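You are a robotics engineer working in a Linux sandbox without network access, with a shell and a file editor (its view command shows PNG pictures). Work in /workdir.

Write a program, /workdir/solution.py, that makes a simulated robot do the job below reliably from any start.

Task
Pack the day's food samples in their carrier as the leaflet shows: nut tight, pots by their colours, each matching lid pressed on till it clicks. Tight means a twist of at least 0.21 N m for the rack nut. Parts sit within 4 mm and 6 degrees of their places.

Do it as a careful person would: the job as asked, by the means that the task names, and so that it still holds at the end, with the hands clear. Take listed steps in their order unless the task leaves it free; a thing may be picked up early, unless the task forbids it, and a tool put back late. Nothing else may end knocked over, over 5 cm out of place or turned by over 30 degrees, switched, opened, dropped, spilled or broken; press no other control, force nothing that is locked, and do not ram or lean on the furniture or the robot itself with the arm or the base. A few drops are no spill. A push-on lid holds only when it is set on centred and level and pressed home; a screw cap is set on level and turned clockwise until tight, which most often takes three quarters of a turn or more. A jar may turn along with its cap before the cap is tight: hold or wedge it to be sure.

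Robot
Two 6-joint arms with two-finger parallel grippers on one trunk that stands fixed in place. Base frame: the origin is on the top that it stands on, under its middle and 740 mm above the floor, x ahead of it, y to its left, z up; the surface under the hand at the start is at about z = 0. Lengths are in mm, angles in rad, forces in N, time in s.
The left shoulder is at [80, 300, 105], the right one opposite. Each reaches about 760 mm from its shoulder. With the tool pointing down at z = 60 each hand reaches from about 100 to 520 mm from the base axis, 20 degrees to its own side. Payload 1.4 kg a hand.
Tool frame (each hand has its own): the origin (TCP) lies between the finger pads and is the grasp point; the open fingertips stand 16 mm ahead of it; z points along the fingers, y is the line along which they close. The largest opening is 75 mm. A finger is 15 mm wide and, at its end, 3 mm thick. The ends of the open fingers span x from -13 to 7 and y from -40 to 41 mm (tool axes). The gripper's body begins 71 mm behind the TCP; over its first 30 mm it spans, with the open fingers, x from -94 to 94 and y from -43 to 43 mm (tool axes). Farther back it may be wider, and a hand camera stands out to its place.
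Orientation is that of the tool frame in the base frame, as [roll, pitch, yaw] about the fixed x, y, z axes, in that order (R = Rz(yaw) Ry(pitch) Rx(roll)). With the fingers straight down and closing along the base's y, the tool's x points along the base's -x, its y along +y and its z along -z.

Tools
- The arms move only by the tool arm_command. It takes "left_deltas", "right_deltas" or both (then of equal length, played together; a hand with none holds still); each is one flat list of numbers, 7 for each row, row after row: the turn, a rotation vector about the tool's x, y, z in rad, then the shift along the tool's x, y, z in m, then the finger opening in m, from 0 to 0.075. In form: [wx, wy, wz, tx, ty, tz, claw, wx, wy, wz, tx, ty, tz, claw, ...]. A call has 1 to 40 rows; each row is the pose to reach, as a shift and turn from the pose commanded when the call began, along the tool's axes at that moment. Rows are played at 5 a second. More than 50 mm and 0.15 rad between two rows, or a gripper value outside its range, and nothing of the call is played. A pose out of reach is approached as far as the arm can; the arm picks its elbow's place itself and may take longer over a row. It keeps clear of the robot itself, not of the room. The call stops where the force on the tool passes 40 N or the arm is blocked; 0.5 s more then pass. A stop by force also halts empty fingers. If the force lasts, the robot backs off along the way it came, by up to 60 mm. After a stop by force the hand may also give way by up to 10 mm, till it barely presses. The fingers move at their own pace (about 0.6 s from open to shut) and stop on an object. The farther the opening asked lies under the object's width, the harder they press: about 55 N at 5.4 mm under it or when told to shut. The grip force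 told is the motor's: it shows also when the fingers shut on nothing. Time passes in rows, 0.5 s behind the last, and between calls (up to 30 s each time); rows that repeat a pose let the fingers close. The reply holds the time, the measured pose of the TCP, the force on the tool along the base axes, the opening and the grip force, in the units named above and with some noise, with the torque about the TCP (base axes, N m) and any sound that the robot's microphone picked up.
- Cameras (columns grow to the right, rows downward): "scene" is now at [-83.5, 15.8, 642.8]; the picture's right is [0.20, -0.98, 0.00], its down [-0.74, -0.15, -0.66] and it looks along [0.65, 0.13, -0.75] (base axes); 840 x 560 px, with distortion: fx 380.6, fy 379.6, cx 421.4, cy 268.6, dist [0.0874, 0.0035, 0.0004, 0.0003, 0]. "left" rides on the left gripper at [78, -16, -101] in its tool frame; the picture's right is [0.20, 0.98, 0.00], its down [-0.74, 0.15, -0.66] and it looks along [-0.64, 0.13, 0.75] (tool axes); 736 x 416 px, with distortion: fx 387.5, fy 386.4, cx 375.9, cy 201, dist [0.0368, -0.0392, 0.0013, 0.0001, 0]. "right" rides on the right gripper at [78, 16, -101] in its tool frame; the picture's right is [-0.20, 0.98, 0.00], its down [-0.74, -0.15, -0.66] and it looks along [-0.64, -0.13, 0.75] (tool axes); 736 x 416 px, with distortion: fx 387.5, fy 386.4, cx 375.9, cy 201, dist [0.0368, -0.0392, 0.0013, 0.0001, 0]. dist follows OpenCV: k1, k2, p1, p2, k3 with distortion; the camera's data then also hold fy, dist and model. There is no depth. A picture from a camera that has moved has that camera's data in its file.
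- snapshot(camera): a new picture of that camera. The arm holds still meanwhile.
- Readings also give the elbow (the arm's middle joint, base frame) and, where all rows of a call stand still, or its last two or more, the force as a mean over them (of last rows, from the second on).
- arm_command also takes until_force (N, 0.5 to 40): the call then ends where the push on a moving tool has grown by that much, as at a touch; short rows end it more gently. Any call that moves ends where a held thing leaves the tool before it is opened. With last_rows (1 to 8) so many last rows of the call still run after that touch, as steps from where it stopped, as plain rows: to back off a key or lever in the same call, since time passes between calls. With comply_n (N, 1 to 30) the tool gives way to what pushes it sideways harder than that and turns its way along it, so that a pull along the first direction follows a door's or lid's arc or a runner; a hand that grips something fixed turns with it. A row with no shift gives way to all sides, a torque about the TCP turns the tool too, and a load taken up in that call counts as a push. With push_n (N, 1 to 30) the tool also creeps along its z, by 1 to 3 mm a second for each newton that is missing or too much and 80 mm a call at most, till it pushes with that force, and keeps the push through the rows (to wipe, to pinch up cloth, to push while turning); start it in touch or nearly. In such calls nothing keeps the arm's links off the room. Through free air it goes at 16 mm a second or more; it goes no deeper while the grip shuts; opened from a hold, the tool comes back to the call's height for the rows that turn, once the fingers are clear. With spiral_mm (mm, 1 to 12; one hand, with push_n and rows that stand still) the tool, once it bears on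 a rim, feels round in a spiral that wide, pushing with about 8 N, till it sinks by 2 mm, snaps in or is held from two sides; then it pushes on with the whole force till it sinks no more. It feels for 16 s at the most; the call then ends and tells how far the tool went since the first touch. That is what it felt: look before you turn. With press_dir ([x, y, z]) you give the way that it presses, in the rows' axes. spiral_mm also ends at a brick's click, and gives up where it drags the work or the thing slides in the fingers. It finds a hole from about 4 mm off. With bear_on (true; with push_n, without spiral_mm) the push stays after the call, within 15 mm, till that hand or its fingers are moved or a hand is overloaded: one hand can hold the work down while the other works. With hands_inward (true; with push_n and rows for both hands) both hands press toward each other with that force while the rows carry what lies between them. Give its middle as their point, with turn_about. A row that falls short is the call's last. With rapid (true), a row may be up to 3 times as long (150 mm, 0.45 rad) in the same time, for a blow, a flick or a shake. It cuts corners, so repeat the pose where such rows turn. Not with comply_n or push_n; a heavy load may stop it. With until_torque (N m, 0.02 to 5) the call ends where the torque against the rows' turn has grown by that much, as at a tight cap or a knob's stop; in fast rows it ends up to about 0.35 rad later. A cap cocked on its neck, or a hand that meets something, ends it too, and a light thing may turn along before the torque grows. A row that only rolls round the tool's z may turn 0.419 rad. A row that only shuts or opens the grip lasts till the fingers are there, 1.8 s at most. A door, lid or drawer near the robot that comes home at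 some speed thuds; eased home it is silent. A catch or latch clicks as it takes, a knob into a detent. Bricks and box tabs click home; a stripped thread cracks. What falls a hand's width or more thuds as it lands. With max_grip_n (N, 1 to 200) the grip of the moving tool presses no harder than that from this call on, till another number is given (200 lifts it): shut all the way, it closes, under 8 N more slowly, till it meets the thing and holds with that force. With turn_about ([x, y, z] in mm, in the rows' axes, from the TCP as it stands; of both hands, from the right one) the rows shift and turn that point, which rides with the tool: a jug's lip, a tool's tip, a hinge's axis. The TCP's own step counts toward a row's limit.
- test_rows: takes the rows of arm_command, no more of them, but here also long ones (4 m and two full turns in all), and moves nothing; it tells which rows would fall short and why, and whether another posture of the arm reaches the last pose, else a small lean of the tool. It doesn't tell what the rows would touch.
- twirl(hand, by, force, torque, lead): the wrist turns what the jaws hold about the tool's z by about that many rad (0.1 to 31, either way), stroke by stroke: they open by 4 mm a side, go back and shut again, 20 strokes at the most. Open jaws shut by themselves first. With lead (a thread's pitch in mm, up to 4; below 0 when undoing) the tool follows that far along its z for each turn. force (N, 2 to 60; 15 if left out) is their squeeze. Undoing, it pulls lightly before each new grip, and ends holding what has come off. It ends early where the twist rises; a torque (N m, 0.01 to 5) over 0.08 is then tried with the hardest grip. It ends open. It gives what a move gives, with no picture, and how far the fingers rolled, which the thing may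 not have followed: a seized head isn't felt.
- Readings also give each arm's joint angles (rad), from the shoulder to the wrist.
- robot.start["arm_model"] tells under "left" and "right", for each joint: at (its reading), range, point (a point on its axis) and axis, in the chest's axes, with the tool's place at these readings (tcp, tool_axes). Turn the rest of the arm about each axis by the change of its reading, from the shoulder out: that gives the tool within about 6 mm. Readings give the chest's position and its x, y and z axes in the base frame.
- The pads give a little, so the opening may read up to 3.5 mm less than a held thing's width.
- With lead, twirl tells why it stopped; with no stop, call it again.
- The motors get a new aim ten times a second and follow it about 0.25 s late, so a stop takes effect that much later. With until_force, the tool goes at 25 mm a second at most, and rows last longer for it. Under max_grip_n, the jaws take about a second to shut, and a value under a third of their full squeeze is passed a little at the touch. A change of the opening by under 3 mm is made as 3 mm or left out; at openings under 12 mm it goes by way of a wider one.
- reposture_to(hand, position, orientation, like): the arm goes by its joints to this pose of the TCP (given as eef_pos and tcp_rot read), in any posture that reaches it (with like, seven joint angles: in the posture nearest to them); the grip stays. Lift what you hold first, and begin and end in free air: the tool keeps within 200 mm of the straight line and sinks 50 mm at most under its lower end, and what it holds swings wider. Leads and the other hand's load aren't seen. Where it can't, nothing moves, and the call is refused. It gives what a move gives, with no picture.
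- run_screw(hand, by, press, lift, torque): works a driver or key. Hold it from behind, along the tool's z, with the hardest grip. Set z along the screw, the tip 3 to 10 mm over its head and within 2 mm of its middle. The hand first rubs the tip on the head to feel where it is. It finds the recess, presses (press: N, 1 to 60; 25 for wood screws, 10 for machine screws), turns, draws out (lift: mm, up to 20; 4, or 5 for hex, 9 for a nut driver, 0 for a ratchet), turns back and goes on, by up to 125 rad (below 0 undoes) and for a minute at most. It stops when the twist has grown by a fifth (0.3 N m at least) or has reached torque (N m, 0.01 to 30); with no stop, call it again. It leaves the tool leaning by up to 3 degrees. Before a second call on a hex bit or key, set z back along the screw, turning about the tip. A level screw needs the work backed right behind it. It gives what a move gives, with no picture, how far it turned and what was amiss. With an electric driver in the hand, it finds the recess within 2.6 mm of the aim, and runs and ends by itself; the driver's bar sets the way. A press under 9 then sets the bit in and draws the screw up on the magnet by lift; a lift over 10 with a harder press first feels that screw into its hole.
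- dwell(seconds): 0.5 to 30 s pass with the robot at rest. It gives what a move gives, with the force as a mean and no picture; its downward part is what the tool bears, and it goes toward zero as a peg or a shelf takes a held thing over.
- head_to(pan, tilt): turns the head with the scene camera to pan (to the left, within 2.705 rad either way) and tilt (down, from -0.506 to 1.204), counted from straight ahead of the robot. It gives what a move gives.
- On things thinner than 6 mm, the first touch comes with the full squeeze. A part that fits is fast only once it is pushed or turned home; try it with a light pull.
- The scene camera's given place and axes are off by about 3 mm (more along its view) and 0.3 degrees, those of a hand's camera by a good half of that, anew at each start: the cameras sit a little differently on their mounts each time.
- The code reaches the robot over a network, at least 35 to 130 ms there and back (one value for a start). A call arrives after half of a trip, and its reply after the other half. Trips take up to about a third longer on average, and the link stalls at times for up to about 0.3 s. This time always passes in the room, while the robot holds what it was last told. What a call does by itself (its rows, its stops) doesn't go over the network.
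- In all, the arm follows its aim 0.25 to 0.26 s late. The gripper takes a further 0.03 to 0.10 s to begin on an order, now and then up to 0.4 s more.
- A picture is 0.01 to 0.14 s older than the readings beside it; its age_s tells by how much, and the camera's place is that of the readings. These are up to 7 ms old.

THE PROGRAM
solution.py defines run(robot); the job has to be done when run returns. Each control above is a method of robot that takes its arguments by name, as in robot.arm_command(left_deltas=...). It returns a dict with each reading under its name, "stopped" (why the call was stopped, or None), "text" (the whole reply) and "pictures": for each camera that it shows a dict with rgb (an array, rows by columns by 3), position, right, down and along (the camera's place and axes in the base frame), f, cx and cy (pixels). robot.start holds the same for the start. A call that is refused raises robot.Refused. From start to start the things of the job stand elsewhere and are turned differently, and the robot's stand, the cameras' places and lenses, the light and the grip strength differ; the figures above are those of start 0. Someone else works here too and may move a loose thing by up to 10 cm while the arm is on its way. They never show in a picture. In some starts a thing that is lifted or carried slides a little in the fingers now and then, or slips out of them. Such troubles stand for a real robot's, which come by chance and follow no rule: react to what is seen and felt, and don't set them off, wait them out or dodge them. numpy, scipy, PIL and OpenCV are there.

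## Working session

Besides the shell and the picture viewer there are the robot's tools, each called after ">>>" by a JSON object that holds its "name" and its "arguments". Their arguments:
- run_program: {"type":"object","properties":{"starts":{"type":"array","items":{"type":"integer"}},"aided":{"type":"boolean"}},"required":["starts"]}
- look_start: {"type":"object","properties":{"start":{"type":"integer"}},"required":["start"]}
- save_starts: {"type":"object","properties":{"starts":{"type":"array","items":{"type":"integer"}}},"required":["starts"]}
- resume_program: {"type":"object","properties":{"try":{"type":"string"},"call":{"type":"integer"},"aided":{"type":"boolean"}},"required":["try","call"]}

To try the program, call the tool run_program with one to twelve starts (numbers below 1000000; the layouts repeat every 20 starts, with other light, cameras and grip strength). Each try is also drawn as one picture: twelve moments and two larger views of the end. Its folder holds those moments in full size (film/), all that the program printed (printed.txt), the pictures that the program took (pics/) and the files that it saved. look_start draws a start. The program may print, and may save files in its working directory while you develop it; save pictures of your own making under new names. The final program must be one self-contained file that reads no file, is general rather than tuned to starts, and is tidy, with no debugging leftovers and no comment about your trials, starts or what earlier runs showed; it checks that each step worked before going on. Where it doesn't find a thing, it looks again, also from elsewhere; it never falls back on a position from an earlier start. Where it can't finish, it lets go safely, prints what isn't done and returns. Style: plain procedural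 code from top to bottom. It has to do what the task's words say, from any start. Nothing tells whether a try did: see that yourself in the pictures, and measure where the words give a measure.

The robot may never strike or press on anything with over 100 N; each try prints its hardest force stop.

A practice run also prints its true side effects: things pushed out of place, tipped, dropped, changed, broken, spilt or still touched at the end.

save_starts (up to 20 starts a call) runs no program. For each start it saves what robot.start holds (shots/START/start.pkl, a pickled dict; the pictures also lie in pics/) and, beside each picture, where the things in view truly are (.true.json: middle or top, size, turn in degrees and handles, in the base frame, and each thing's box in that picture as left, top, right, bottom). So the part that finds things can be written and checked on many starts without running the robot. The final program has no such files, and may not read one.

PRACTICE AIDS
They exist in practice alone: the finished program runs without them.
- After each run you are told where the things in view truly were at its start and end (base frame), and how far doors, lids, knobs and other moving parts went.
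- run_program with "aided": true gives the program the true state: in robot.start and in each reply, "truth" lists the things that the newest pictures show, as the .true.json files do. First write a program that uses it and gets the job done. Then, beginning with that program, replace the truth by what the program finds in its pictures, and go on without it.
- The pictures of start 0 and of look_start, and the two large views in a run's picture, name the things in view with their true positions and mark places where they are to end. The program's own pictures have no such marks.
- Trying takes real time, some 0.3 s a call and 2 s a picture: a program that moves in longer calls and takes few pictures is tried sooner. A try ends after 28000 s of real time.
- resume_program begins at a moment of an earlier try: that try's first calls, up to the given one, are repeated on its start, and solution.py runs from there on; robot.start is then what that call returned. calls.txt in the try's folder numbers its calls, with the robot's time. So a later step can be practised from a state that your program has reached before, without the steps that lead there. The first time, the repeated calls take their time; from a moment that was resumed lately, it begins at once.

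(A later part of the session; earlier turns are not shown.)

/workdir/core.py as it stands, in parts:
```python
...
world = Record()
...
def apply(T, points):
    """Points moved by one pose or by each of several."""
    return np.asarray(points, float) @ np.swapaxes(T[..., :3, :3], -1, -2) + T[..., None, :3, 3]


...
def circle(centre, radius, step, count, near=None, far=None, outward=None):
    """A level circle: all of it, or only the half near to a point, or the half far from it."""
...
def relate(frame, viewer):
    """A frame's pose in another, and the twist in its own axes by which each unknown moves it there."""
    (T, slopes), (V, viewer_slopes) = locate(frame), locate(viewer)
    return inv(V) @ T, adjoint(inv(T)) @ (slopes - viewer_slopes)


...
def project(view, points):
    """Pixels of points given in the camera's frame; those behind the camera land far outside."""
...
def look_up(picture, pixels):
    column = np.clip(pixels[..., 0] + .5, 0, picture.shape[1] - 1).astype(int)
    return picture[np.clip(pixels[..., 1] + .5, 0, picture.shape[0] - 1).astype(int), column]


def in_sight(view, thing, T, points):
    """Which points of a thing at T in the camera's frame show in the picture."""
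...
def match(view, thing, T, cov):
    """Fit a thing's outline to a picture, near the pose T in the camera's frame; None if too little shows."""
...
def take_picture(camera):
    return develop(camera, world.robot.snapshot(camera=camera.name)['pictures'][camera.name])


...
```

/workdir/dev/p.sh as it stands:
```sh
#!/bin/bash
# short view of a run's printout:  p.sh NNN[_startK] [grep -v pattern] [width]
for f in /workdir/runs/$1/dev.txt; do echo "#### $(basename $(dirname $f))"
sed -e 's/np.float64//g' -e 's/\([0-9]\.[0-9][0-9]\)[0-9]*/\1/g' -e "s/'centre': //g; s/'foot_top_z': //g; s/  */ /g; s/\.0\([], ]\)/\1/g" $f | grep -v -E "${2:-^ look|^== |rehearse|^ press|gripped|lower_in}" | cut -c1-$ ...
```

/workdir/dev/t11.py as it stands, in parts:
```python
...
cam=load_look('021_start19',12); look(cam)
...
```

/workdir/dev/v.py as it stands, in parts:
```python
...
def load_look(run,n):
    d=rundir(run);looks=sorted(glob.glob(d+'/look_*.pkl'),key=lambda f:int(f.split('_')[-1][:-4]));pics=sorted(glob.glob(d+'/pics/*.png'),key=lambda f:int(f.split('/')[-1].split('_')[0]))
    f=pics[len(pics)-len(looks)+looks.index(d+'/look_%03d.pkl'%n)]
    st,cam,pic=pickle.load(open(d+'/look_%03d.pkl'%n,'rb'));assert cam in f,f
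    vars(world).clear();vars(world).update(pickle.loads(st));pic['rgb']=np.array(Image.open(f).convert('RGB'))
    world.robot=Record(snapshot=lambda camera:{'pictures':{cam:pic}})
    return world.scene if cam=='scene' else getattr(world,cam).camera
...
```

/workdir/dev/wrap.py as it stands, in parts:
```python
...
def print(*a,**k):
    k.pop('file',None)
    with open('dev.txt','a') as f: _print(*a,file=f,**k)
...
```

```bash
cd /workdir; dev/p.sh 030_start45 '^ look [0-9]|^== |rehearse|^ press|gripped|lower_in' 200 | head -90
```

```text
#### 030_start45
 look search scene carrier True ['0.98/1.0', '0.74/1.0', '0.66/1.0']
 look search scene rack True ['0.96/1.0', '0.36/1.0', '0.35/1.0']
 look search scene cold pack 1 True ['0.90/1.0', '0.80/1.0', '0.78/1.0']
 look search scene cold pack 2 True ['0.82/1.0', '0.80/1.0', '0.48/1.0']
 look search scene red lid True ['1.00/1.0', '1.00/1.0', '0.43/1.0']
 look search scene blue lid True ['1.00/1.0']
 look search scene green lid True ['0.83/1.0', '0.81/1.0', '0.40/1.0']
 look search scene yellow lid True ['0.87/1.0', '0.74/0.8', '0.65/1.0']
 look search scene red pot True ['0.90/1.0', '0.41/1.0', '0.28/1.0']
 look search scene blue pot True ['0.61/1.0', '0.25/1.0', '0.24/1.0']
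 look search scene green pot True ['0.54/1.0', '0.53/1.0', '0.33/0.8']
 look search scene yellow pot True ['0.84/1.0', '0.82/1.0', '0.67/0.8']
 look search scene nut True ['0.97/1.0', '0.58/1.0', '0.45/1.0']
 look search scene pot tray True ['1.00/0.9', '0.68/0.9', '0.55/0.6']
 look search scene green pot True ['0.55/1.0', '0.54/1.0', '0.47/1.0']
 look search scene green pot False ['0.49/1.0', '0.47/1.0', '0.47/1.0']
 look search right blue pot False ['0.41/0.6', '0.23/0.4', '0.22/0.8']
 look search right blue pot False ['0.22/0.7', '0.16/1.0', '0.12/0.8']
FIND blue pot
 look search scene blue pot True ['0.62/1.0', '0.26/1.0', '0.17/1.0']
 blue pot: true [210, -220] z[4, 70] yaw -90 tilt 0 est [ 210.9 -219.6 4. ] yaw 145.7
PLAN cold pack 1 left open 68 lean 5 shift 35 z25 pick r207 h -73 put r403 h -41 cost 3 tip 2 top 149 
 look search left green pot True ['0.66/0.5', '0.60/0.5', '0.25/0.8']
 look search left green pot True ['0.63/0.5', '0.62/0.5', '0.26/0.8']
 placed [ 1.8 1. -1. ] tilt 0.5 SITS cold pack 1: true [298, 5] z[10, 32] yaw -96 tilt 0
 look search scene green pot False ['0.46/1.0', '0.43/1.0', '0.43/1.0']
PLAN cold pack 2 left open 68 lean 0 shift 24 z25 pick r133 h -69 put r344 h -32 cost 2.2 tip 0 top 143 
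 placed [ 0.8 -0.5 -0.7] tilt 0.4 SITS cold pack 2: true [218, 14] z[10, 32] yaw -96 tilt 0
 look search scene blue lid False []
PLAN rack left open 46 lean 5 shift -0 z26 pick r307 h -40 put r348 h 5 cost 1.8 tip 0 top 149 
 look search scene green pot False ['0.47/1.0', '0.45/1.0', '0.45/1.0']
 placed [ 0.5 -0.6 0.3] tilt 0.2 SITS rack: true [257, 10] z[50, 91] yaw -96 tilt 0
 look search scene green pot False ['0.48/1.0', '0.46/1.0', '0.45/1.0']
PLAN nut right open 42 lean 10 shift -2 z19 pick r208 h 20 put r368 h -3 cost 1.2 tip 0 top 142 
DROP nut row 10 of 21 at [245. -62. 110.]
dropped
the nut slipped out
FIND nut
 look search scene nut False ['0.60/1.0', '0.57/1.0', '0.53/1.0']
 look search right nut False ['0.38/0.8']
 look search right nut False ['0.43/1.0', '0.34/1.0', '0.33/1.0']
 look search right nut False ['0.36/1.0', '0.29/1.0', '0.28/0.6']
 look search right nut False ['0.41/1.0', '0.37/0.7', '0.36/1.0']
 look search right nut False ['0.54/1.0', '0.36/1.0', '0.36/1.0']
 look search right nut False ['0.51/0.7', '0.45/0.6', '0.35/1.0']
 look search left nut False ['0.58/0.5', '0.50/0.5', '0.48/0.4']
 look search left nut False ['0.58/0.5', '0.48/1.0', '0.44/1.0']
 look search left nut False ['0.49/1.0', '0.30/1.0', '0.25/1.0']
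 look search left nut True ['0.65/1.0', '0.61/0.8', '0.59/0.9']
 nut: true [242, -113] z[0, 27] yaw -87 tilt 33 est [ 258.9 -376.4 3.9] yaw 91.4
PLAN nut right open 42 lean -5 shift 1 z19 pick r213 h 82 put r369 h 117 cost 1.7 tip 0 top 141 
 look search right nut False ['0.40/1.0', '0.39/0.9', '0.37/1.0']
 look search scene nut False ['0.55/0.5', '0.45/1.0', '0.44/1.0']
the nut has gone
FIND nut
 look search scene nut True ['0.62/1.0', '0.59/1.0', '0.43/1.0']
 nut: true [242, -113] z[0, 27] yaw -87 tilt 33 est [571.9 28. 4.2] yaw -176.3
PLAN nut left open 42 lean 35 shift -6 z19 pick r575 h 32 put r341 h 6 cost 4.7 tip 0 top 141 
the hand keeps missing its aim
PLAN nut left open 42 lean 40 shift -7 z18 pick r575 h 47 put r340 h 6 cost 6.7 tip 0 top 141 
the hand keeps missing its aim
PLAN nut left open 42 lean -30 shift 5 z19 pick r577 h-118 put r346 h -99 cost 6.9 tip 0 top 141 
 [203 arm_command t=574] stopped in row 16 (left hand): the force on the tool passed its limit at 53 N (the readings are from after the stop); the commanded pose is now the measured one | stopped in r
stopped in row 16 (left hand): the force on the tool passed its limit at 53 N (the readings are from after the stop); the commanded pose is now the measured one
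PLAN nut left open 42 lean 40 shift -7 z18 pick r573 h 2 put r340 h 6 cost 7.5 tip 0 top 141 
 look search left nut False ['0.45/0.8', '0.44/1.0', '0.37/1.0']
 look search scene nut True ['0.82/0.4', '0.75/1.0', '0.67/0.8']
NOTICED ['nut']
the nut has moved
PLAN nut left open 42 lean 35 shift -6 z19 pick r601 h 16 put r341 h 6 cost 5.7 tip 0 top 141 
 look search left nut False ['0.44/1.0', '0.44/0.7', '0.38/1.0']
 look search scene nut True ['0.61/1.0', '0.57/1.0', '0.56/1.0']
NOTICED ['nut']
the nut has moved
PLAN nut right open 42 lean 35 shift -6 z19 pick r590 h -13 put r364 h 27 cost 5.2 tip 0 top 141 
 look search right nut False ['0.45/0.5', '0.41/1.0', '0.39/1.0']
 look search scene nut True ['0.94/0.3', '0.64/1.0', '0.61/0.7']
NOTICED ['nut']
the nut has moved
PLAN nut right open 42 lean 15 shift -3 z19 pick r489 h -3 put r367 h 42 cost 2.2 tip 0 top 142 
 look search right nut False ['0.38/0.6', '0.27/1.0', '0.27/0.9']
 look search scene nut True ['0.69/1.0', '0.57/1.0', '0.55/1.0']
NOTICED ['nut']
the nut has moved
Not done: the nut, the pots, the lids
END calls 231 t 667.3 cpu 120
```

```bash
cd /workdir; for k in 41 42 45 47; do echo "## $k"; tail -15 runs/030_start$k/printed.txt; tail -3 runs/030_start$k/dev.txt | cut -c1-200; done; ls runs/030_start45 | grep -v -E 'look_|state_'
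```

```text
## 41
  placed [-149.   157.3  -85.4] tilt 0.3 NOT SEATED blue lid: true [290.0, -222.0] z[4.0, 16.0] yaw -167.0 tilt 180
Not done: the lids
END calls 948 t 2406.1 cpu 239
## 42
the nut has gone
Not done: the nut, the pots, the lids
END calls 398 t 1276.5 cpu 231
## 45
the nut has moved
Not done: the nut, the pots, the lids
END calls 231 t 667.3 cpu 120
## 47
  look 557 scene: carrier 0.92/0.4 0.0,0.0 | rack 0.93/0.5 0.0,0.0 | rlid 0.94/1.0 0.0,0.0 | blid 0.84/1.0 0.0,0.0 | glid 0.80/1.0 0.0,0.0 | ylid 0.81/1.0 0.0,0.0 | bpot 0.78/0.3 0.0,0.0 | ypot 0.56/0
The carrier is packed.
END calls 557 t 1431.5 cpu 163
calls.txt
dev.txt
film
film.png
log.pkl
pics
printed.txt
solution.py
```

View /workdir/runs/030_start45/film.png

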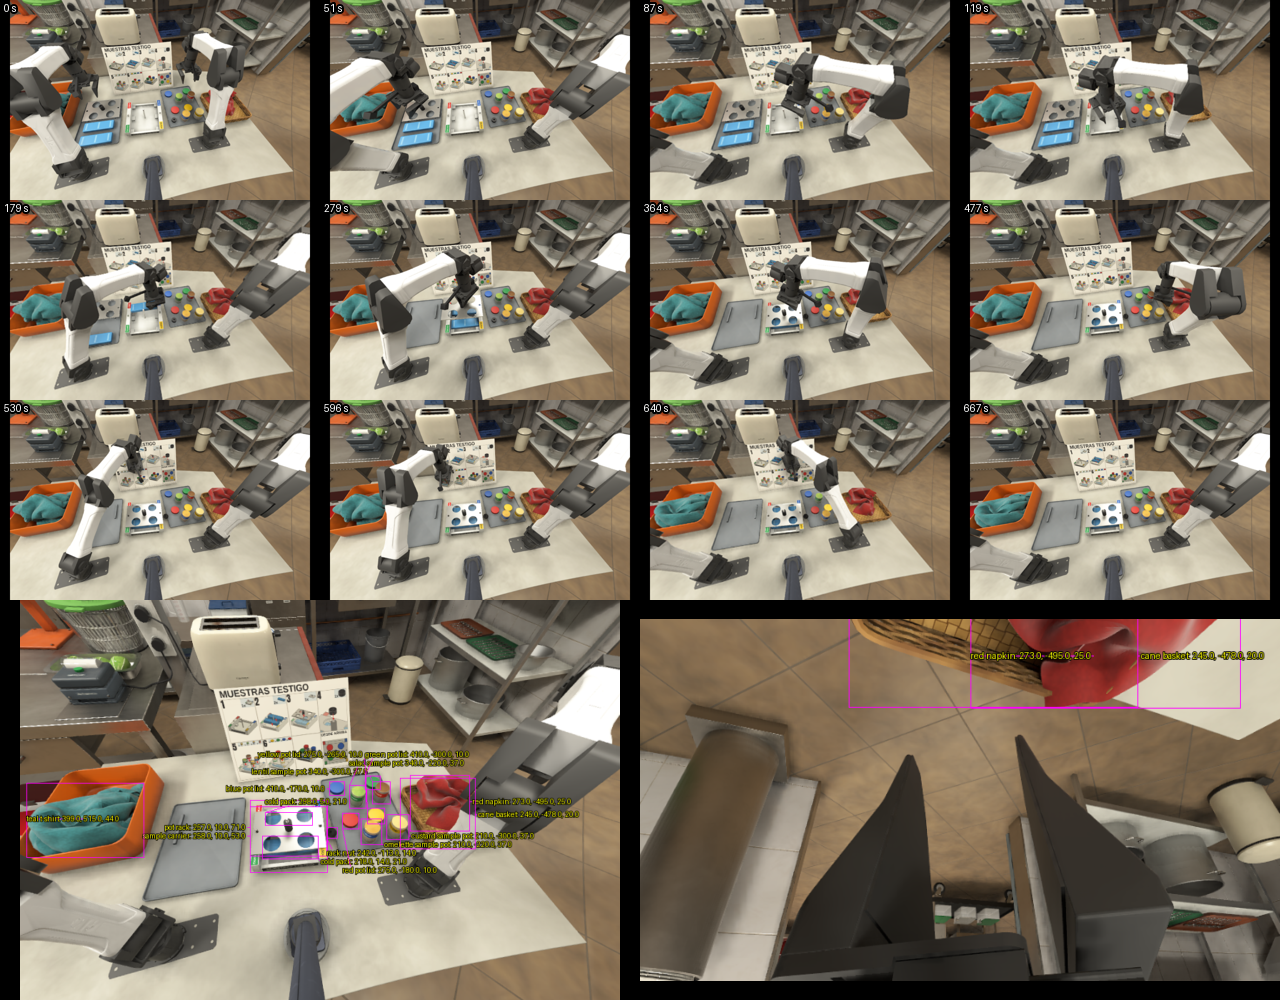

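```bash
cd /workdir; for f in runs/*/dev.txt; do if grep -q -E "slipped out|leaves the tool|left the tool|has swung" $f && ! grep -q DROP $f; then echo "## $(basename $(dirname $f)) plans=$(grep -c ^PLAN $f)"; grep -n -E "^PLAN|slipped out|has swung|no longer|left the" $f | cut -c1-170 | awk '/PLAN/{n++; last=$0; next} {print "  move#" n, $0}'; fi; done 2>/dev/null | head -120; echo; for f in runs/0[12]*/dev.txt; do echo -n "$(basename $(dirname $f)):$(grep -c gripped $f) "; done
```

```text
## 015_start0 plans=0
  move# 129:   [244 arm_command t=803] stopped in row 29 (left hand): the held thing left the tool; the commanded pose is now the measured one | stopped in row 29 (left hand): th
## 024_start1 plans=13
  move#8 201:   [390 arm_command t=896] stopped in row 7 (right hand): the held thing left the tool; the commanded pose is now the measured one | stopped in row 7 (right hand): th
  move#8 202:stopped in row 7 (right hand): the held thing left the tool; the commanded pose is now the measured one
  move#8 203:the yellow pot slipped out
## 024_start4 plans=13
  move#4 117:   [230 arm_command t=673] stopped in row 7 (left hand): the held thing left the tool; the commanded pose is now the measured one | stopped in row 7 (left hand): the 
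  move#4 121:stopped in row 7 (left hand): the held thing left the tool; the commanded pose is now the measured one
  move#4 127:   [245 arm_command t=709] stopped in row 7 (left hand): the held thing left the tool; the commanded pose is now the measured one | stopped in row 7 (left hand): the 
  move#4 131:stopped in row 7 (left hand): the held thing left the tool; the commanded pose is now the measured one
  move#4 138:   [275 arm_command t=777] stopped in row 1 (left hand): the held thing left the tool; the commanded pose is now the measured one | stopped in row 1 (left hand): the 
  move#4 142:stopped in row 1 (left hand): the held thing left the tool; the commanded pose is now the measured one
## 027_start10 plans=13
  move#6 192:the green pot has swung in the fingers
## 027_start39 plans=18
  move#1 67:the cold pack 2 has swung in the fingers
## 028_start39 plans=8
  move#1 47:   [51 arm_command t=175] stopped in row 20 (left hand): the held thing left the tool; the commanded pose is now the measured one | stopped in row 20 (left hand): the 
  move#1 48:stopped in row 20 (left hand): the held thing left the tool; the commanded pose is now the measured one
  move#1 49:the cold pack 1 slipped out
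## 028_start6 plans=4
  move#2 69:   [77 arm_command t=226] stopped in row 6 (left hand): the held thing left the tool; the commanded pose is now the measured one | stopped in row 6 (left hand): the he
  move#2 70:stopped in row 6 (left hand): the held thing left the tool; the commanded pose is now the measured one
  move#2 71:the cold pack 2 slipped out
## 029_start34 plans=13
  move#2 75:   [76 arm_command t=205] stopped in row 9 (left hand): the held thing left the tool; the commanded pose is now the measured one | stopped in row 9 (left hand): the he
  move#2 76:stopped in row 9 (left hand): the held thing left the tool; the commanded pose is now the measured one
  move#2 77:the cold pack 2 slipped out
## 029_start59 plans=13
  move#2 72:   [78 arm_command t=228] stopped in row 7 (left hand): the held thing left the tool; the commanded pose is now the measured one | stopped in row 7 (left hand): the he
  move#2 73:stopped in row 7 (left hand): the held thing left the tool; the commanded pose is now the measured one
  move#2 74:the cold pack 2 slipped out

014_start0:2 015_start0:0 016_start0:0 017_start0:10 018_start0:0 019_start0:0 020_start19:0 021_start19:0 021_start2:28 022_start11:24 022_start13:14 022_start19:26 022_start5:24 023_start13:0 024_start1:26 024_start3:24 024_start33:48 024_start39:0 024_start4:24 024_start6:26 024_start7:24 024_start8:24 025_start0:0 026_start33:0 026_start39:0 026_start4:24 026_start6:24 027_start0:24 027_start10:26 027_start12:26 027_start33:24 027_start39:4 027_start9:24 028_start14:6 028_start15:6 028_start16:6 028_start17:6 028_start18:6 028_start39:10 028_start6:8 028_start9:6 029_start34:26 029_start35:26 029_start36:24 029_start37:24 029_start38:24 029_start59:26 
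```

```bash
cd /workdir; sed -n 100,150p runs/024_start4/dev.txt | grep -v '^  look' | cut -c1-220; echo; grep -n -B2 -A8 "slipped out" runs/024_start1/dev.txt | grep -v ' look ' | cut -c1-200;  grep -n -A6 "slipped out" runs/02[89]_start{39,6,34,59}/dev.txt 2>/dev/null| grep -E "true" | cut -c1-220
```

```text
TIGHTEN left 0 204
    rehearse at 32: track [1.6 0.4 5.9] miss [1.6 0.6 6.3] rot [-0.6 -0.9 -0.2] trim [-2. -1.  4. -3.  3. -1.]
    rehearse at 32: track [-0.4 -0.3 -0.4] miss [-0.3 -0.2 -0.6] rot [0.1 0.1 0. ] trim [-1. -2.  3. -4.  3. -0.]
   [230 arm_command t=673] stopped in row 7 (left hand): the held thing left the tool; the commanded pose is now the measured one | stopped in row 7 (left hand): the held thing left the tool; the commanded pose is now th
  twists [0.08, 0.07, 0.04, 0.05, 0.06, 0.04, 0.07, 0.06, 0.07, 0.1, 0.09, 0.07, 0.05, 0.06, 0.09, 0.04, 0.07, 0.08, 0.08, 0.06, 0.06, 0.0, -0.01, 0.02, 0.08, 0.06, 0.06, 0.18, 0.34, 0.57, 0.27, 0.23, 0.6, 0.19, 0.62, 0.
    nut: true [323.0, 18.0] z[91.0, 105.0] yaw -86.0 tilt 0 est [326.1  18.6  91.1] yaw -157.7
    carrier: true [323.0, 18.0] z[0.0, 105.0] yaw 82.0 tilt 0 est [326.3  18.7  -0.1] yaw 82.6
stopped in row 7 (left hand): the held thing left the tool; the commanded pose is now the measured one
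== checkpoint 232 tighten t=677 cpu 64
TIGHTEN left 0 204
    rehearse at 32: track [-0.   2.1 -0.4] miss [ 0.3  2.6 -0.2] rot [ 0.  -0.2  0.3] trim [-2.  0. -1.  1.  5.  0.]
   [245 arm_command t=709] stopped in row 7 (left hand): the held thing left the tool; the commanded pose is now the measured one | stopped in row 7 (left hand): the held thing left the tool; the commanded pose is now th
  twists [0.33, 0.63, 0.23, 0.71, 0.13] z 91.2 False
    nut: true [323.0, 19.0] z[91.0, 105.0] yaw -88.0 tilt 0 est [325.8  18.8  91.1] yaw -157.8
    carrier: true [323.0, 19.0] z[0.0, 105.0] yaw 82.0 tilt 0 est [326.   18.9  -0.1] yaw 82.6
stopped in row 7 (left hand): the held thing left the tool; the commanded pose is now the measured one
== checkpoint 247 tighten t=713 cpu 66
TIGHTEN left 0 204
    rehearse at 32: track [-0.7  0.7 -0.9] miss [-0.1  1.  -0.8] rot [-0.1  0.3  0.2] trim [-3. -2. -4.  1. -1. -1.]
   [275 arm_command t=777] stopped in row 1 (left hand): the held thing left the tool; the commanded pose is now the measured one | stopped in row 1 (left hand): the held thing left the tool; the commanded pose is now th
  twists [0.31, 0.63, 0.32, 0.58, 0.37, 0.56, 0.34, 0.44, 0.4, 0.58, 0.44, 0.33, 0.46, 0.47, 0.06] z 91.1 False
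    nut: true [323.0, 19.0] z[91.0, 105.0] yaw -92.0 tilt 0 est [325.2  19.4  91.1] yaw -158.0
    carrier: true [323.0, 19.0] z[0.0, 105.0] yaw 82.0 tilt 0 est [325.4  19.4  -0.1] yaw 82.5
stopped in row 1 (left hand): the held thing left the tool; the commanded pose is now the measured one
== checkpoint 277 tighten t=780 cpu 69
TIGHTEN left 0 204
    rehearse at 32: track [-0.1  1.8  1.6] miss [0.1 1.8 1.6] rot [ 0.1 -0.4  0.2] trim [-1.  1. -2. -1.  4. -0.]
  twists [0.36, 0.4] z 91.1 True
    nut: true [323.0, 19.0] z[91.0, 105.0] yaw -92.0 tilt 0 est [323.8  18.5  91. ] yaw -158.6

201-   [390 arm_command t=896] stopped in row 7 (right hand): the held thing left the tool; the commanded pose is now the measured one | stopped in row 7 (right hand): the held thing left the tool; th
202-stopped in row 7 (right hand): the held thing left the tool; the commanded pose is now the measured one
203:the yellow pot slipped out
204-FIND yellow pot
205-== checkpoint 392 find t=900 cpu 82
208-    yellow pot: true [205.0, -296.0] z[4.0, 70.0] yaw -87.0 tilt 0 est [ 203.6 -296.5    5.3] yaw 134.6
209-== checkpoint 435 plan t=908 cpu 84
210-PLAN yellow pot right open 62 lean  0 shift -0 pick r143 h -17 put r336 h-111 cost 0.9 tip 0 top 121 
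runs/028_start39/dev.txt-55-    cold pack 1: true [265.0, 126.0] z[17.0, 49.0] yaw -129.0 tilt 5 est [280.8 131.8   4.7] yaw 52.0
runs/028_start6/dev.txt-77-    cold pack 2: true [211.0, 264.0] z[4.0, 26.0] yaw -88.0 tilt 0 est [207.8 265.7   3.7] yaw 91.9
runs/029_start34/dev.txt-83-    cold pack 2: true [232.0, 246.0] z[4.0, 26.0] yaw -89.0 tilt 0 est [231.  246.7   3.6] yaw 90.7
runs/029_start59/dev.txt-80-    cold pack 2: true [161.0, 224.0] z[4.0, 26.0] yaw -89.0 tilt 0 est [166.3 226.8   3.8] yaw 90.6
```

```bash
cd /workdir; grep -n -E "DROP|look [0-9]+ |search" runs/030_start45/dev.txt | sed -n '/DROP/,$p' | head -24 | cut -c1-110; grep -n -E "DROP|look [0-9]+ |search" runs/030_start42/dev.txt | sed -n '/DROP/,$p' | head -10 | cut -c1-110; cat dev/t1.py
```

```text
129:DROP nut row 10 of 21 at [245. -62. 110.]
132:  look 137 scene: carrier 0.89/0.4 0.0,0.0 | rack 0.93/0.8 0.0,0.0 | rlid 0.95/0.7 0.0,0.0 | ylid 0.90/0.8
135:  look 141 scene: carrier 0.91/0.4 0.0,0.0 | rack 0.92/0.9 0.0,0.0 | rlid 1.00/1.0 0.0,0.0 | blid 1.00/1.0
136:  look search scene nut False ['0.60/1.0', '0.57/1.0', '0.53/1.0']
137:  look 144 right: carrier 0.91/0.3 1.1,0.1 | rack 0.97/0.5 0.3,0.1 | rlid 0.89/0.6 0.1,0.0 | blid 1.00/0.9
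138:  look search right nut False ['0.38/0.8']
139:  look 146 right: carrier 0.81/0.3 0.8,0.1 | rack 0.95/0.6 0.2,0.1 | rlid 0.98/1.0 0.1,0.0 | blid 1.00/0.5
140:  look search right nut False ['0.43/1.0', '0.34/1.0', '0.33/1.0']
141:  look 148 right: rack 0.96/0.5 0.6,0.1 | rlid 0.94/0.5 0.3,0.0 | blid 0.93/1.0 0.1,0.0 | gpot 0.93/0.5 0.
142:  look search right nut False ['0.36/1.0', '0.29/1.0', '0.28/0.6']
143:  look 150 right: rack 0.95/0.5 0.6,0.1 | rlid 0.97/1.0 0.3,0.0 | blid 0.98/0.7 0.1,0.0 | glid 1.00/0.6 0.
144:  look search right nut False ['0.41/1.0', '0.37/0.7', '0.36/1.0']
145:  look 152 right: rack 0.98/0.8 1.0,0.1 | rlid 1.00/0.4 0.2,0.0 | blid 0.96/0.8 0.2,0.0 | glid 0.97/0.6 0.
146:  look search right nut False ['0.54/1.0', '0.36/1.0', '0.36/1.0']
147:  look 154 right: rack 0.95/0.5 0.3,0.1 | rlid 0.96/0.9 0.1,0.0 | blid 1.00/0.6 0.1,0.0 | glid 0.81/0.8 0.
148:  look search right nut False ['0.51/0.7', '0.45/0.6', '0.35/1.0']
149:  look 158 left: rack 0.93/0.5 0.3,0.1 | rlid 1.00/0.4 0.2,0.0 | ylid 0.96/0.9 0.0,0.0 | bpot 0.80/1.0 0.1
150:  look search left nut False ['0.58/0.5', '0.50/0.5', '0.48/0.4']
151:  look 160 left: rack 0.86/0.6 1.3,0.2 | rlid 0.98/0.8 0.4,0.0
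152:  look search left nut False ['0.58/0.5', '0.48/1.0', '0.44/1.0']
153:  look 162 left: rack 0.92/0.5 1.1,0.2 | blid 0.98/1.0 0.5,0.0
154:  look search left nut False ['0.49/1.0', '0.30/1.0', '0.25/1.0']
155:  look 164 left: rack 0.95/0.8 0.6,0.1 | rlid 0.97/0.5 0.3,0.0 | ylid 0.97/1.0 0.0,0.0 | bpot 0.84/0.4 0.0
156:  look search left nut True ['0.65/1.0', '0.61/0.8', '0.59/0.9']
115:DROP nut row 19 of 24 at [365. 103. 131.]
118:  look 129 scene: carrier 0.92/0.4 0.0,0.0 | rack 0.96/0.8 0.0,0.0 | rlid 1.00/1.0 0.0,0.0 | blid 1.00/1.0
121:  look 133 scene: carrier 0.92/0.5 0.0,0.0 | rack 0.96/0.9 0.0,0.0 | rlid 1.00/1.0 0.0,0.0 | blid 0.98/1.0
122:  look search scene nut False ['0.58/1.0', '0.57/1.0', '0.49/1.0']
123:  look 135 left: carrier 0.87/0.3 1.3,0.2 | rack 0.94/0.6 0.2,0.1 | rlid 0.98/1.0 0.2,0.0 | blid 1.00/0.5 
124:  look search left nut False ['0.35/0.4', '0.27/1.0', '0.22/1.0']
125:  look 137 left: carrier 0.94/0.4 0.4,0.0 | rack 0.96/0.6 0.3,0.1 | rlid 0.97/0.6 0.1,0.0 | blid 1.00/0.7 
126:  look search left nut True ['0.66/1.0', '0.66/0.8', '0.59/1.0']
130:  look 140 right: ypot 0.95/0.3 2.9,0.2 | !!nut 0.40/1.0 0.0,0.0
131:  look search right nut False ['0.43/1.0', '0.43/0.8', '0.40/1.0']
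import sys; sys.path.insert(0,'.')
from core import *
import core,pickle,json,time
np.set_printoptions(precision=2,suppress=True,linewidth=200)
FOOD={'lentil':'red','omelette':'blue','salad':'green','custard':'yellow'}
def truth_list(things):
    out=[];k=0
    for t in things:
        n=t['name'];th=None
        if n=='sample carrier': th=world.carrier
        elif n=='cold pack': th=world.packs[k];k+=1
        elif n=='pot rack': th=world.rack
        elif n=='rack nut': th=world.nut
        elif n.endswith('sample pot'): th=world.pots[FOOD[n.split()[0]]]
        elif n.endswith('pot lid'): th=world.lids[n.split()[0]]
        if th: out.append((th,pose((*t['centre'][:2],t['foot_top_z'][0]),(0,0,t['yaw']*DEG))))
    return out
def overlay(view,s=2,arms=False):
    im=cv2.resize(view.lens['rgb'],None,fx=s,fy=s,interpolation=cv2.INTER_CUBIC)
    def dot(q,c,r=18): cv2.circle(im,tuple(int(round(v)) for v in np.clip((q+.5)*s-.5,-9999,9999)*16),r,c,-1,cv2.LINE_AA,4)
    for th in world.things:
        if not th.found: continue
        T=relate(th,view.camera)[0];E,_=visible_outline(view,th,T)
        if len(E):
            u,n=project_edges(view,T,E);m,ex=nearest_edges(view,u,n,E[:,9],2)
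            for q,ok in zip(u,ex&(abs(m)<.9)): dot(q,(0,255,0) if ok else (255,0,255))
    if arms:
        C=where(view.camera);g=np.mgrid[4:im.shape[1]//s:6,4:im.shape[0]//s:6].reshape(2,-1).T.astype(float);L=view.lens
        xy=cv2.undistortPoints(g[:,None],np.array([[L['f'],0,L['cx']],[0,L['fy'],L['cy']],[0,0,1]]),L['dist'])[:,0]
        for q in g[hidden(apply(C,np.c_[xy,np.ones(len(g))]*1500),C[:3,3],view.arms,2.5)]: dot(q,(255,0,0),14)
    return im
if __name__=='__main__':
  for k in map(int,sys.argv[1:]):
    s=pickle.load(open(f'shots/{k}/start.pkl','rb'));set_up(Record(start=s))
    if k==0: print(world.left.links,world.left.limits.T,world.left.q,world.right.limits.T,world.right.q,twist_of(inv(world.left.foot@chain(world.left,world.left.q)[6])@read_pose(s,'left')))
    for th,T in truth_list(json.load(open(f'shots/{k}/pics/000_scene.true.json'))['things']):
        th.T=T;th.found=True;loosen(th,spread((.5,.5,.3),(.2,.2,.5)))
    ims=[]
    for cam in (world.scene,world.left.camera,world.right.camera):
        v=develop(cam,s['pictures'][cam.name])
        for th in world.things:
            t0=time.time();T,H=relate(th,cam);m=match(v,th,T,H@world.cov@H.T)
            if m is None: continue
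            print(k,cam.name,th.name.ljust(12),'share %.2f n %d hits %.2f col %.2f t %.2f'%(m.share,m.count,m.hits,m.coloured,time.time()-t0),twist_of(inv(T)@m.T)/spread(1,1))
            if m.merit>.55 and m.share>.3: correct(th,cam,m.T,m.information,m.pull)
        cv2.imwrite(f'v/o_{cam.name}.png',overlay(v,2,True)[...,::-1])
```

```bash
cd /workdir; python3 dev/v.py 030_start45 141 144 146 152 >/dev/null; cp v/m.png v/m1.png; python3 dev/v.py 030_start42 133 135 137 129 > /dev/null
```

```text
(no output)
```

View /workdir/v/m1.png

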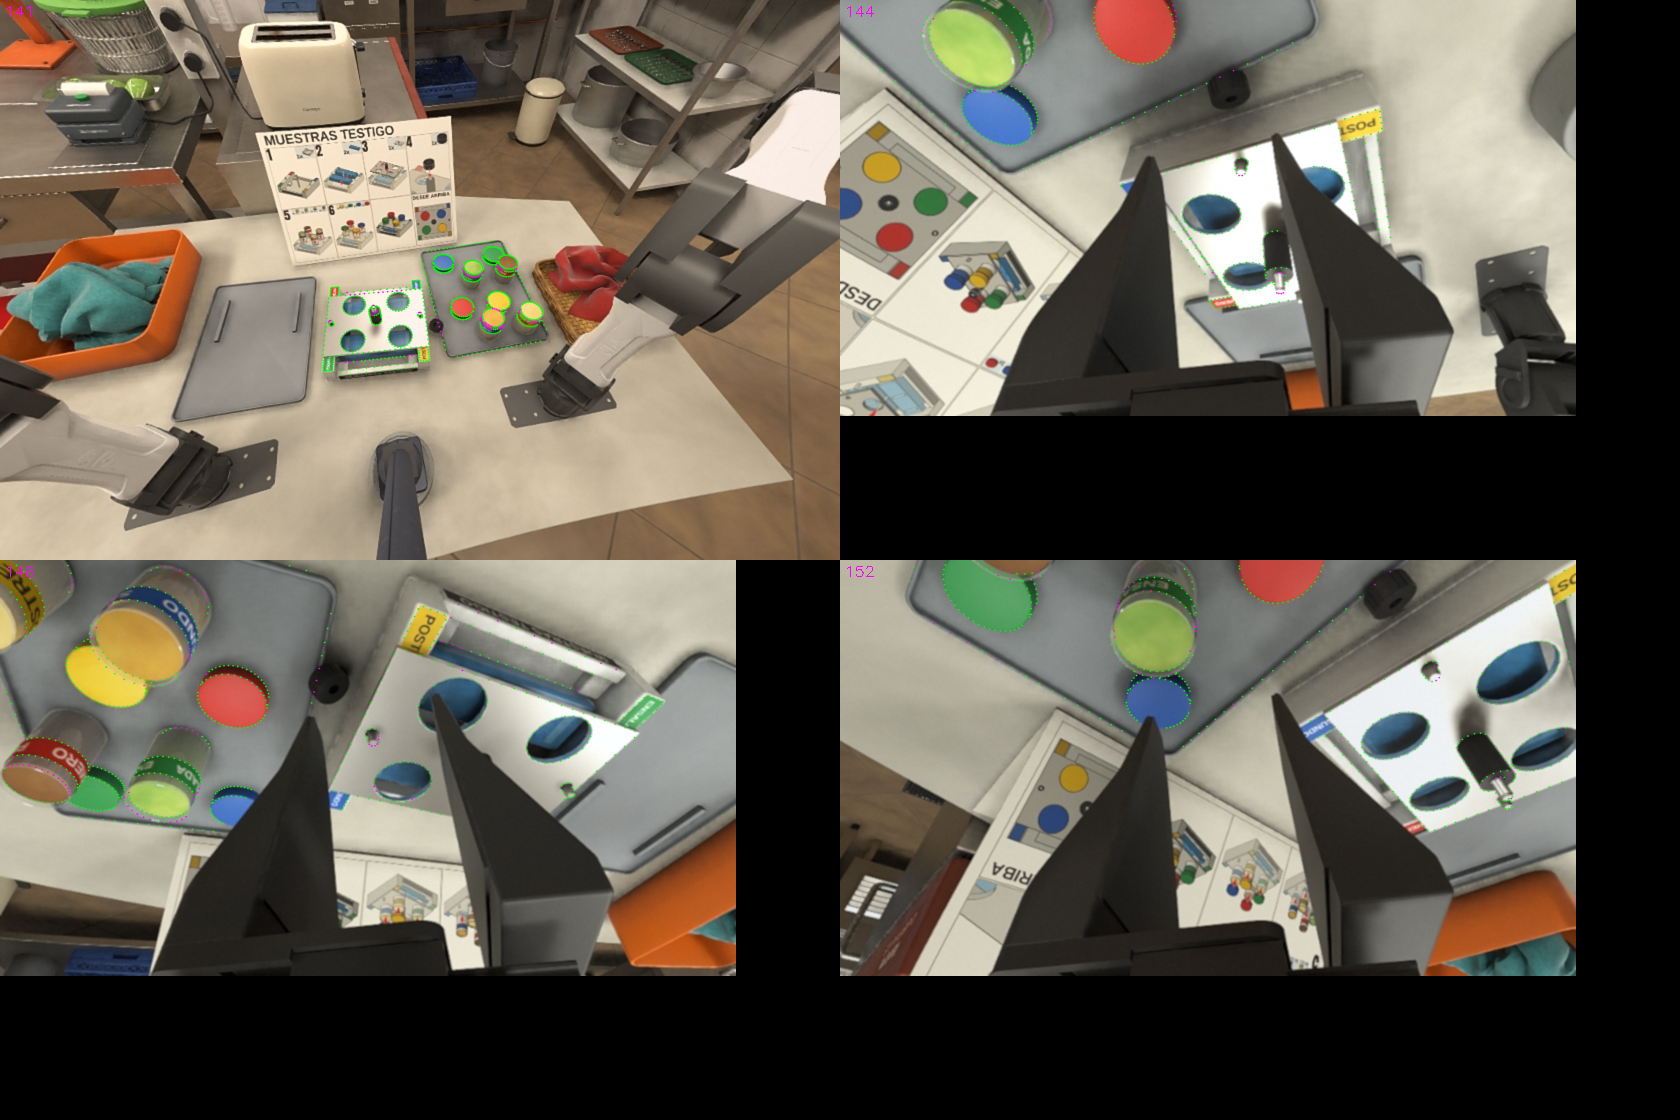

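View /workdir/v/m.png

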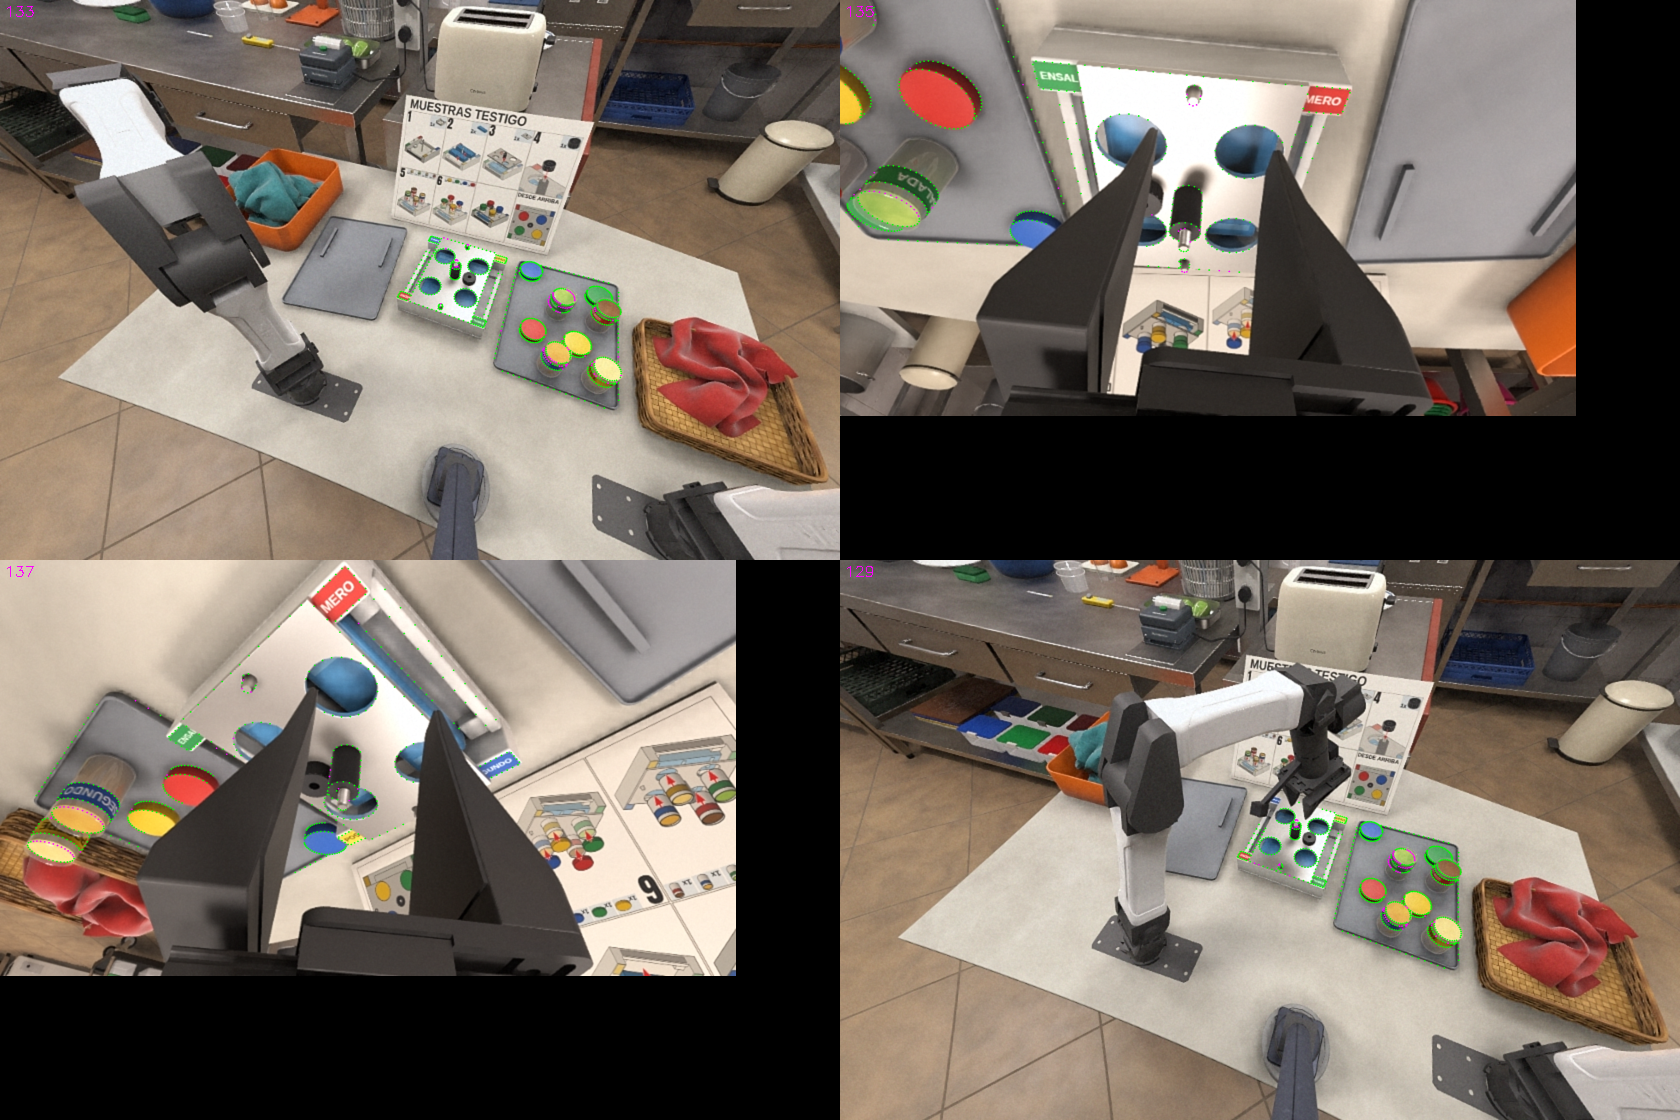

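```bash
cd /workdir; cp -r src /tmp/src_ctx8; cat > dev/t20.py <<'E'
import sys; sys.path.insert(0,'dev')
from v import *
import re
for d in sorted(glob.glob('runs/02[789]_start*'))+sorted(glob.glob('runs/030*')):
    run=d.split('/')[-1];L=[l for l in open(d+'/dev.txt') if re.match(r'  look \d+',l) and '| nut' in l];out=[]
    for l in L[::max(1,len(L)//14)]:
        n=int(l.split()[1])
        try: cam=load_look(run,n)
        except Exception as e: continue
        v=take_picture(cam);T=relate(world.nut,cam)[0]
        P=circle((0,0,14),9,'any',10)[:,:3];P=P[in_sight(v,world.nut,T,P)]
        if len(P)<4: continue
        b=look_up(v.image,project(v,apply(T,P))).max(1)
        out.append('%s%d/%d'%(cam.name[0],np.median(b),np.percentile(v.image.max(2),85)))
    print(run,' '.join(out))
E
python3 dev/t20.py; cat runs/02[789]*/dev.txt | grep -o "track \[[^]]*\]" | tr -d '[]' | awk '{print int($4)}' | sort -n | uniq -c | tr '\n' ';'
```

```text
027_start0 s133/235 s134/236 l73/244 l60/223 l22/215 l33/218 l35/227 r51/200 r75/190 s70/230 l64/221 r62/207 r83/205 s129/235
027_start10 s94/218 s93/217 s94/220 l70/216 l66/236 s94/219 r38/250 r34/231 l26/198 l23/189 l29/206 r68/233 s105/219 r79/236 r127/253 r55/218
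027_start12 s126/233 s127/232 s119/236 l77/230 l74/223 l36/203 l39/212 r43/207 s89/230 r110/223 l94/234 l64/236 s95/227 s97/231
027_start33 s104/215 s103/214 s100/215 l74/241 l75/238 s105/215 r17/221 r33/233 r30/222 r54/227 r57/246 s56/213 s134/215 s65/213 r86/238
027_start39 s89/199 s90/196 s88/199 s88/199 s86/200 s87/201 s91/196 s91/197 s91/197 s92/197 s91/196 s92/197 l94/207 s91/196 s92/196 s91/196
027_start9 s118/249 s120/250 s120/251 l80/252 s121/250 r23/167 r16/188 l31/200 l33/207 r73/217 r115/192 s73/248 r111/237 r75/206
028_start14 s114/227 s111/226 s111/226 s114/225 s111/226 s111/226 s111/226 s110/228 s105/227 s109/227 s109/227 s101/227 s106/227 s115/227 s114/227 l73/225 l67/209 l70/221 s112/227 l63/214 s109/226
028_start15 s100/200 s100/200 s101/199 s102/198 s101/199 s100/201 s100/201 s96/196 s104/202 s104/202 s98/202 s98/196 s96/195 s104/200 s104/196 s103/198 l71/228
028_start16 s138/235 s141/238 s140/238 s138/235 s138/235 s137/236 s137/236 s141/239 s138/240 s138/240 s129/240 s137/239 s143/239 l80/254 s139/240 l100/254 s142/238 l67/228
028_start17 s83/193 s85/193 s84/193 s84/193 s76/191 s85/197 s79/191 s74/188 s87/193 l64/209 l63/204 l58/204 l55/227 l53/227 l56/210
028_start18 s108/225 s107/224 s107/225 s108/225 s108/225 s106/226 s102/223 s107/224 s107/224 s101/224 s103/223 s101/222 s101/222 s111/224 l82/246 l79/236 l87/253 l90/253 s109/224 s106/224
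028_start39 s89/199 s89/199 s90/196 s89/197 s88/199 s88/199 s88/199 s88/199 s87/200 s58/200 s88/201 s88/200 s92/198 s88/199 s92/198 s92/195 s90/198 s91/198 s91/195 s88/197 l69/233 l62/211 l66/218 s89/197 l55/197
028_start6 s124/229 s124/229 s125/230 s125/230 s124/228 s124/228 s124/230 s119/229 s120/230 s120/230 s112/230 s120/229 s116/228 s116/228 s126/229 s127/228 s125/228 s127/228 s126/228 l58/198 l57/202 l60/212 l60/210 l65/223 l59/203 l61/188
028_start9 s118/249 s119/249 s119/250 s120/250 s120/250 s118/251 s109/251 s120/251 s120/251 s120/251 s120/251 s111/251 s121/250 s122/250 l76/231 s110/251 s119/251
029_start34 s93/219 s95/220 s88/225 s98/219 s98/219 s96/218 r76/211 l90/237 l29/214 l36/219 r64/217 r72/219 s80/214 r69/203 r134/220
029_start35 s112/209 s112/210 s109/209 s114/206 r105/227 r27/245 l66/198 l21/168 l23/166 r52/223 r81/227 r109/245 r110/235 r87/237 r128/248 l64/192
029_start36 s91/200 s91/201 s87/202 s88/199 s91/199 r25/199 l23/179 l30/216 l49/212 r66/212 r64/216 r59/206 r105/228 s68/204 s98/209
029_start37 s89/218 s89/219 s97/238 l61/201 l62/227 r67/220 r67/230 r11/187 r45/202 r62/220 s47/242 r47/220 s89/240 r88/203
029_start38 s105/197 s105/197 s103/195 l81/224 s106/196 l26/207 l52/230 l30/198 l30/196 r77/201 r55/194 r68/202 r121/235 r87/209
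029_start59 s93/226 s92/226 s89/225 s96/226 s94/226 r24/238 r61/225 r23/228 r22/221 r51/211 r70/225 r82/176 s109/223 r90/216 r67/210 r55/216
030_start41 s99/223 s90/228 s100/223 r74/209 l14/189 r108/234 l29/199 r72/211 r70/227 r76/185 s100/222 r61/212 s102/222 r125/232 s101/223
030_start42 s104/204 s104/204 s104/204 s106/204 s105/204 s105/205 s100/202 s105/204 s103/204 s103/204 s100/204 s96/201 s106/206 s104/204 s103/205 s103/203 l64/227 s104/204 l51/205 l38/199 l43/199 s95/204 s101/204
030_start45 s89/205 s88/207 s89/206 s88/208 s91/206 s87/207 s92/207 s89/208 s88/206 l67/241 r68/203 r54/193 s153/209 s161/210 s176/204
030_start47 s119/215 s116/212 s121/218 s119/220 r35/195 r28/185 r31/211 r23/173 r76/206 s68/226 s148/225 r64/185 r92/200 r116/225
      1 -11;      2 -10;      3 -9;      4 -8;      6 -7;      2 -6;      4 -5;     12 -4;     20 -3;     20 -2;     75 -1;    430 0;    103 1;     43 2;     23 3;      9 4;     13 5;      6 6;      1 7;      2 8;
```

```bash
cd /workdir; sed -i "s/P=circle((0,0,14),9,'any',10)\[:,:3\]/P=circle((0,0,7),14,'any',20,near=inv(T)[:3,3])[:,:3]/" dev/t20.py; python3 dev/t20.py | cut -c1-190 | sed -n '1,5p;15,30p'
```

```text
027_start0 s40/235 s40/236 l22/223 l47/215 l40/218 l39/227 r40/190 s62/230 l27/221 r25/207 r26/205 s68/235
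027_start10 s38/218 s37/217 s40/220 s38/219 r56/250 r45/231 l38/198 l29/189 l33/206 s76/219 r37/236 r42/253 r29/218
027_start12 s53/233 s57/232 s49/236 l34/224 l33/230 l69/223 l40/203 l45/212 s51/230 s43/227 s43/231
027_start33 s32/215 s34/214 s30/215 l39/241 l40/238 s36/215 r41/221 r52/233 r46/222 s43/213 s66/215 s45/213 r36/238
027_start39 s37/199 s40/196 s36/199 s38/199 s39/200 s41/201 s43/196 s43/197 s43/197 s43/197 s42/196 s43/197 s43/196 s43/196 s44/196
029_start34 s30/219 s34/220 s32/225 s35/219 s36/219 s34/218 r12/211 l58/237 l37/214 l44/219 r42/217 s50/214 r31/203 r35/220
029_start35 s31/209 s32/210 s34/209 s37/206 r25/227 r45/245 l43/198 l29/168 l25/166 r46/227 r39/235 r39/237 r46/248 l35/192
029_start36 s32/200 s31/201 s35/202 s31/199 s34/199 r38/199 l33/179 l36/216 l60/212 r37/212 r22/206 r30/228 s34/204 s40/209
029_start37 s37/218 s35/219 s44/238 l23/201 l24/227 r23/220 r58/230 r33/187 r43/202 r42/220 s48/242 s44/240 r24/203
029_start38 s30/197 s29/197 s32/195 s36/196 l55/207 l62/230 l38/198 l35/196 r42/201 s39/193 r25/202 r31/235 r27/209
029_start59 s40/226 s38/226 s40/225 s45/226 s43/226 r49/238 r60/225 r49/228 r45/221 r44/211 s57/223 r40/216 r25/210 r20/216
030_start41 s37/223 s42/228 s41/223 r29/209 l42/189 r51/234 l34/199 s48/222 s46/222 r31/232 s43/223
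030_start42 s38/204 s38/204 s38/204 s38/204 s38/204 s39/205 s34/202 s37/204 s36/204 s36/204 s35/204 s32/201 s34/206 s35/204 s36/205 s35/203 l24/227 s35/204 l34/205 l27/199 l23/199 s114/204 s
030_start45 s43/205 s39/207 s41/206 s39/208 s46/206 s45/207 s45/207 s42/208 s40/206 l22/241 r22/203 r14/193 s124/209 s185/210 s174/204
030_start47 s58/215 s39/212 s84/218 s55/220 r35/195 r49/185 r48/211 r40/173 r44/206 s55/226 s75/225 r28/185 r27/200 r40/225
```

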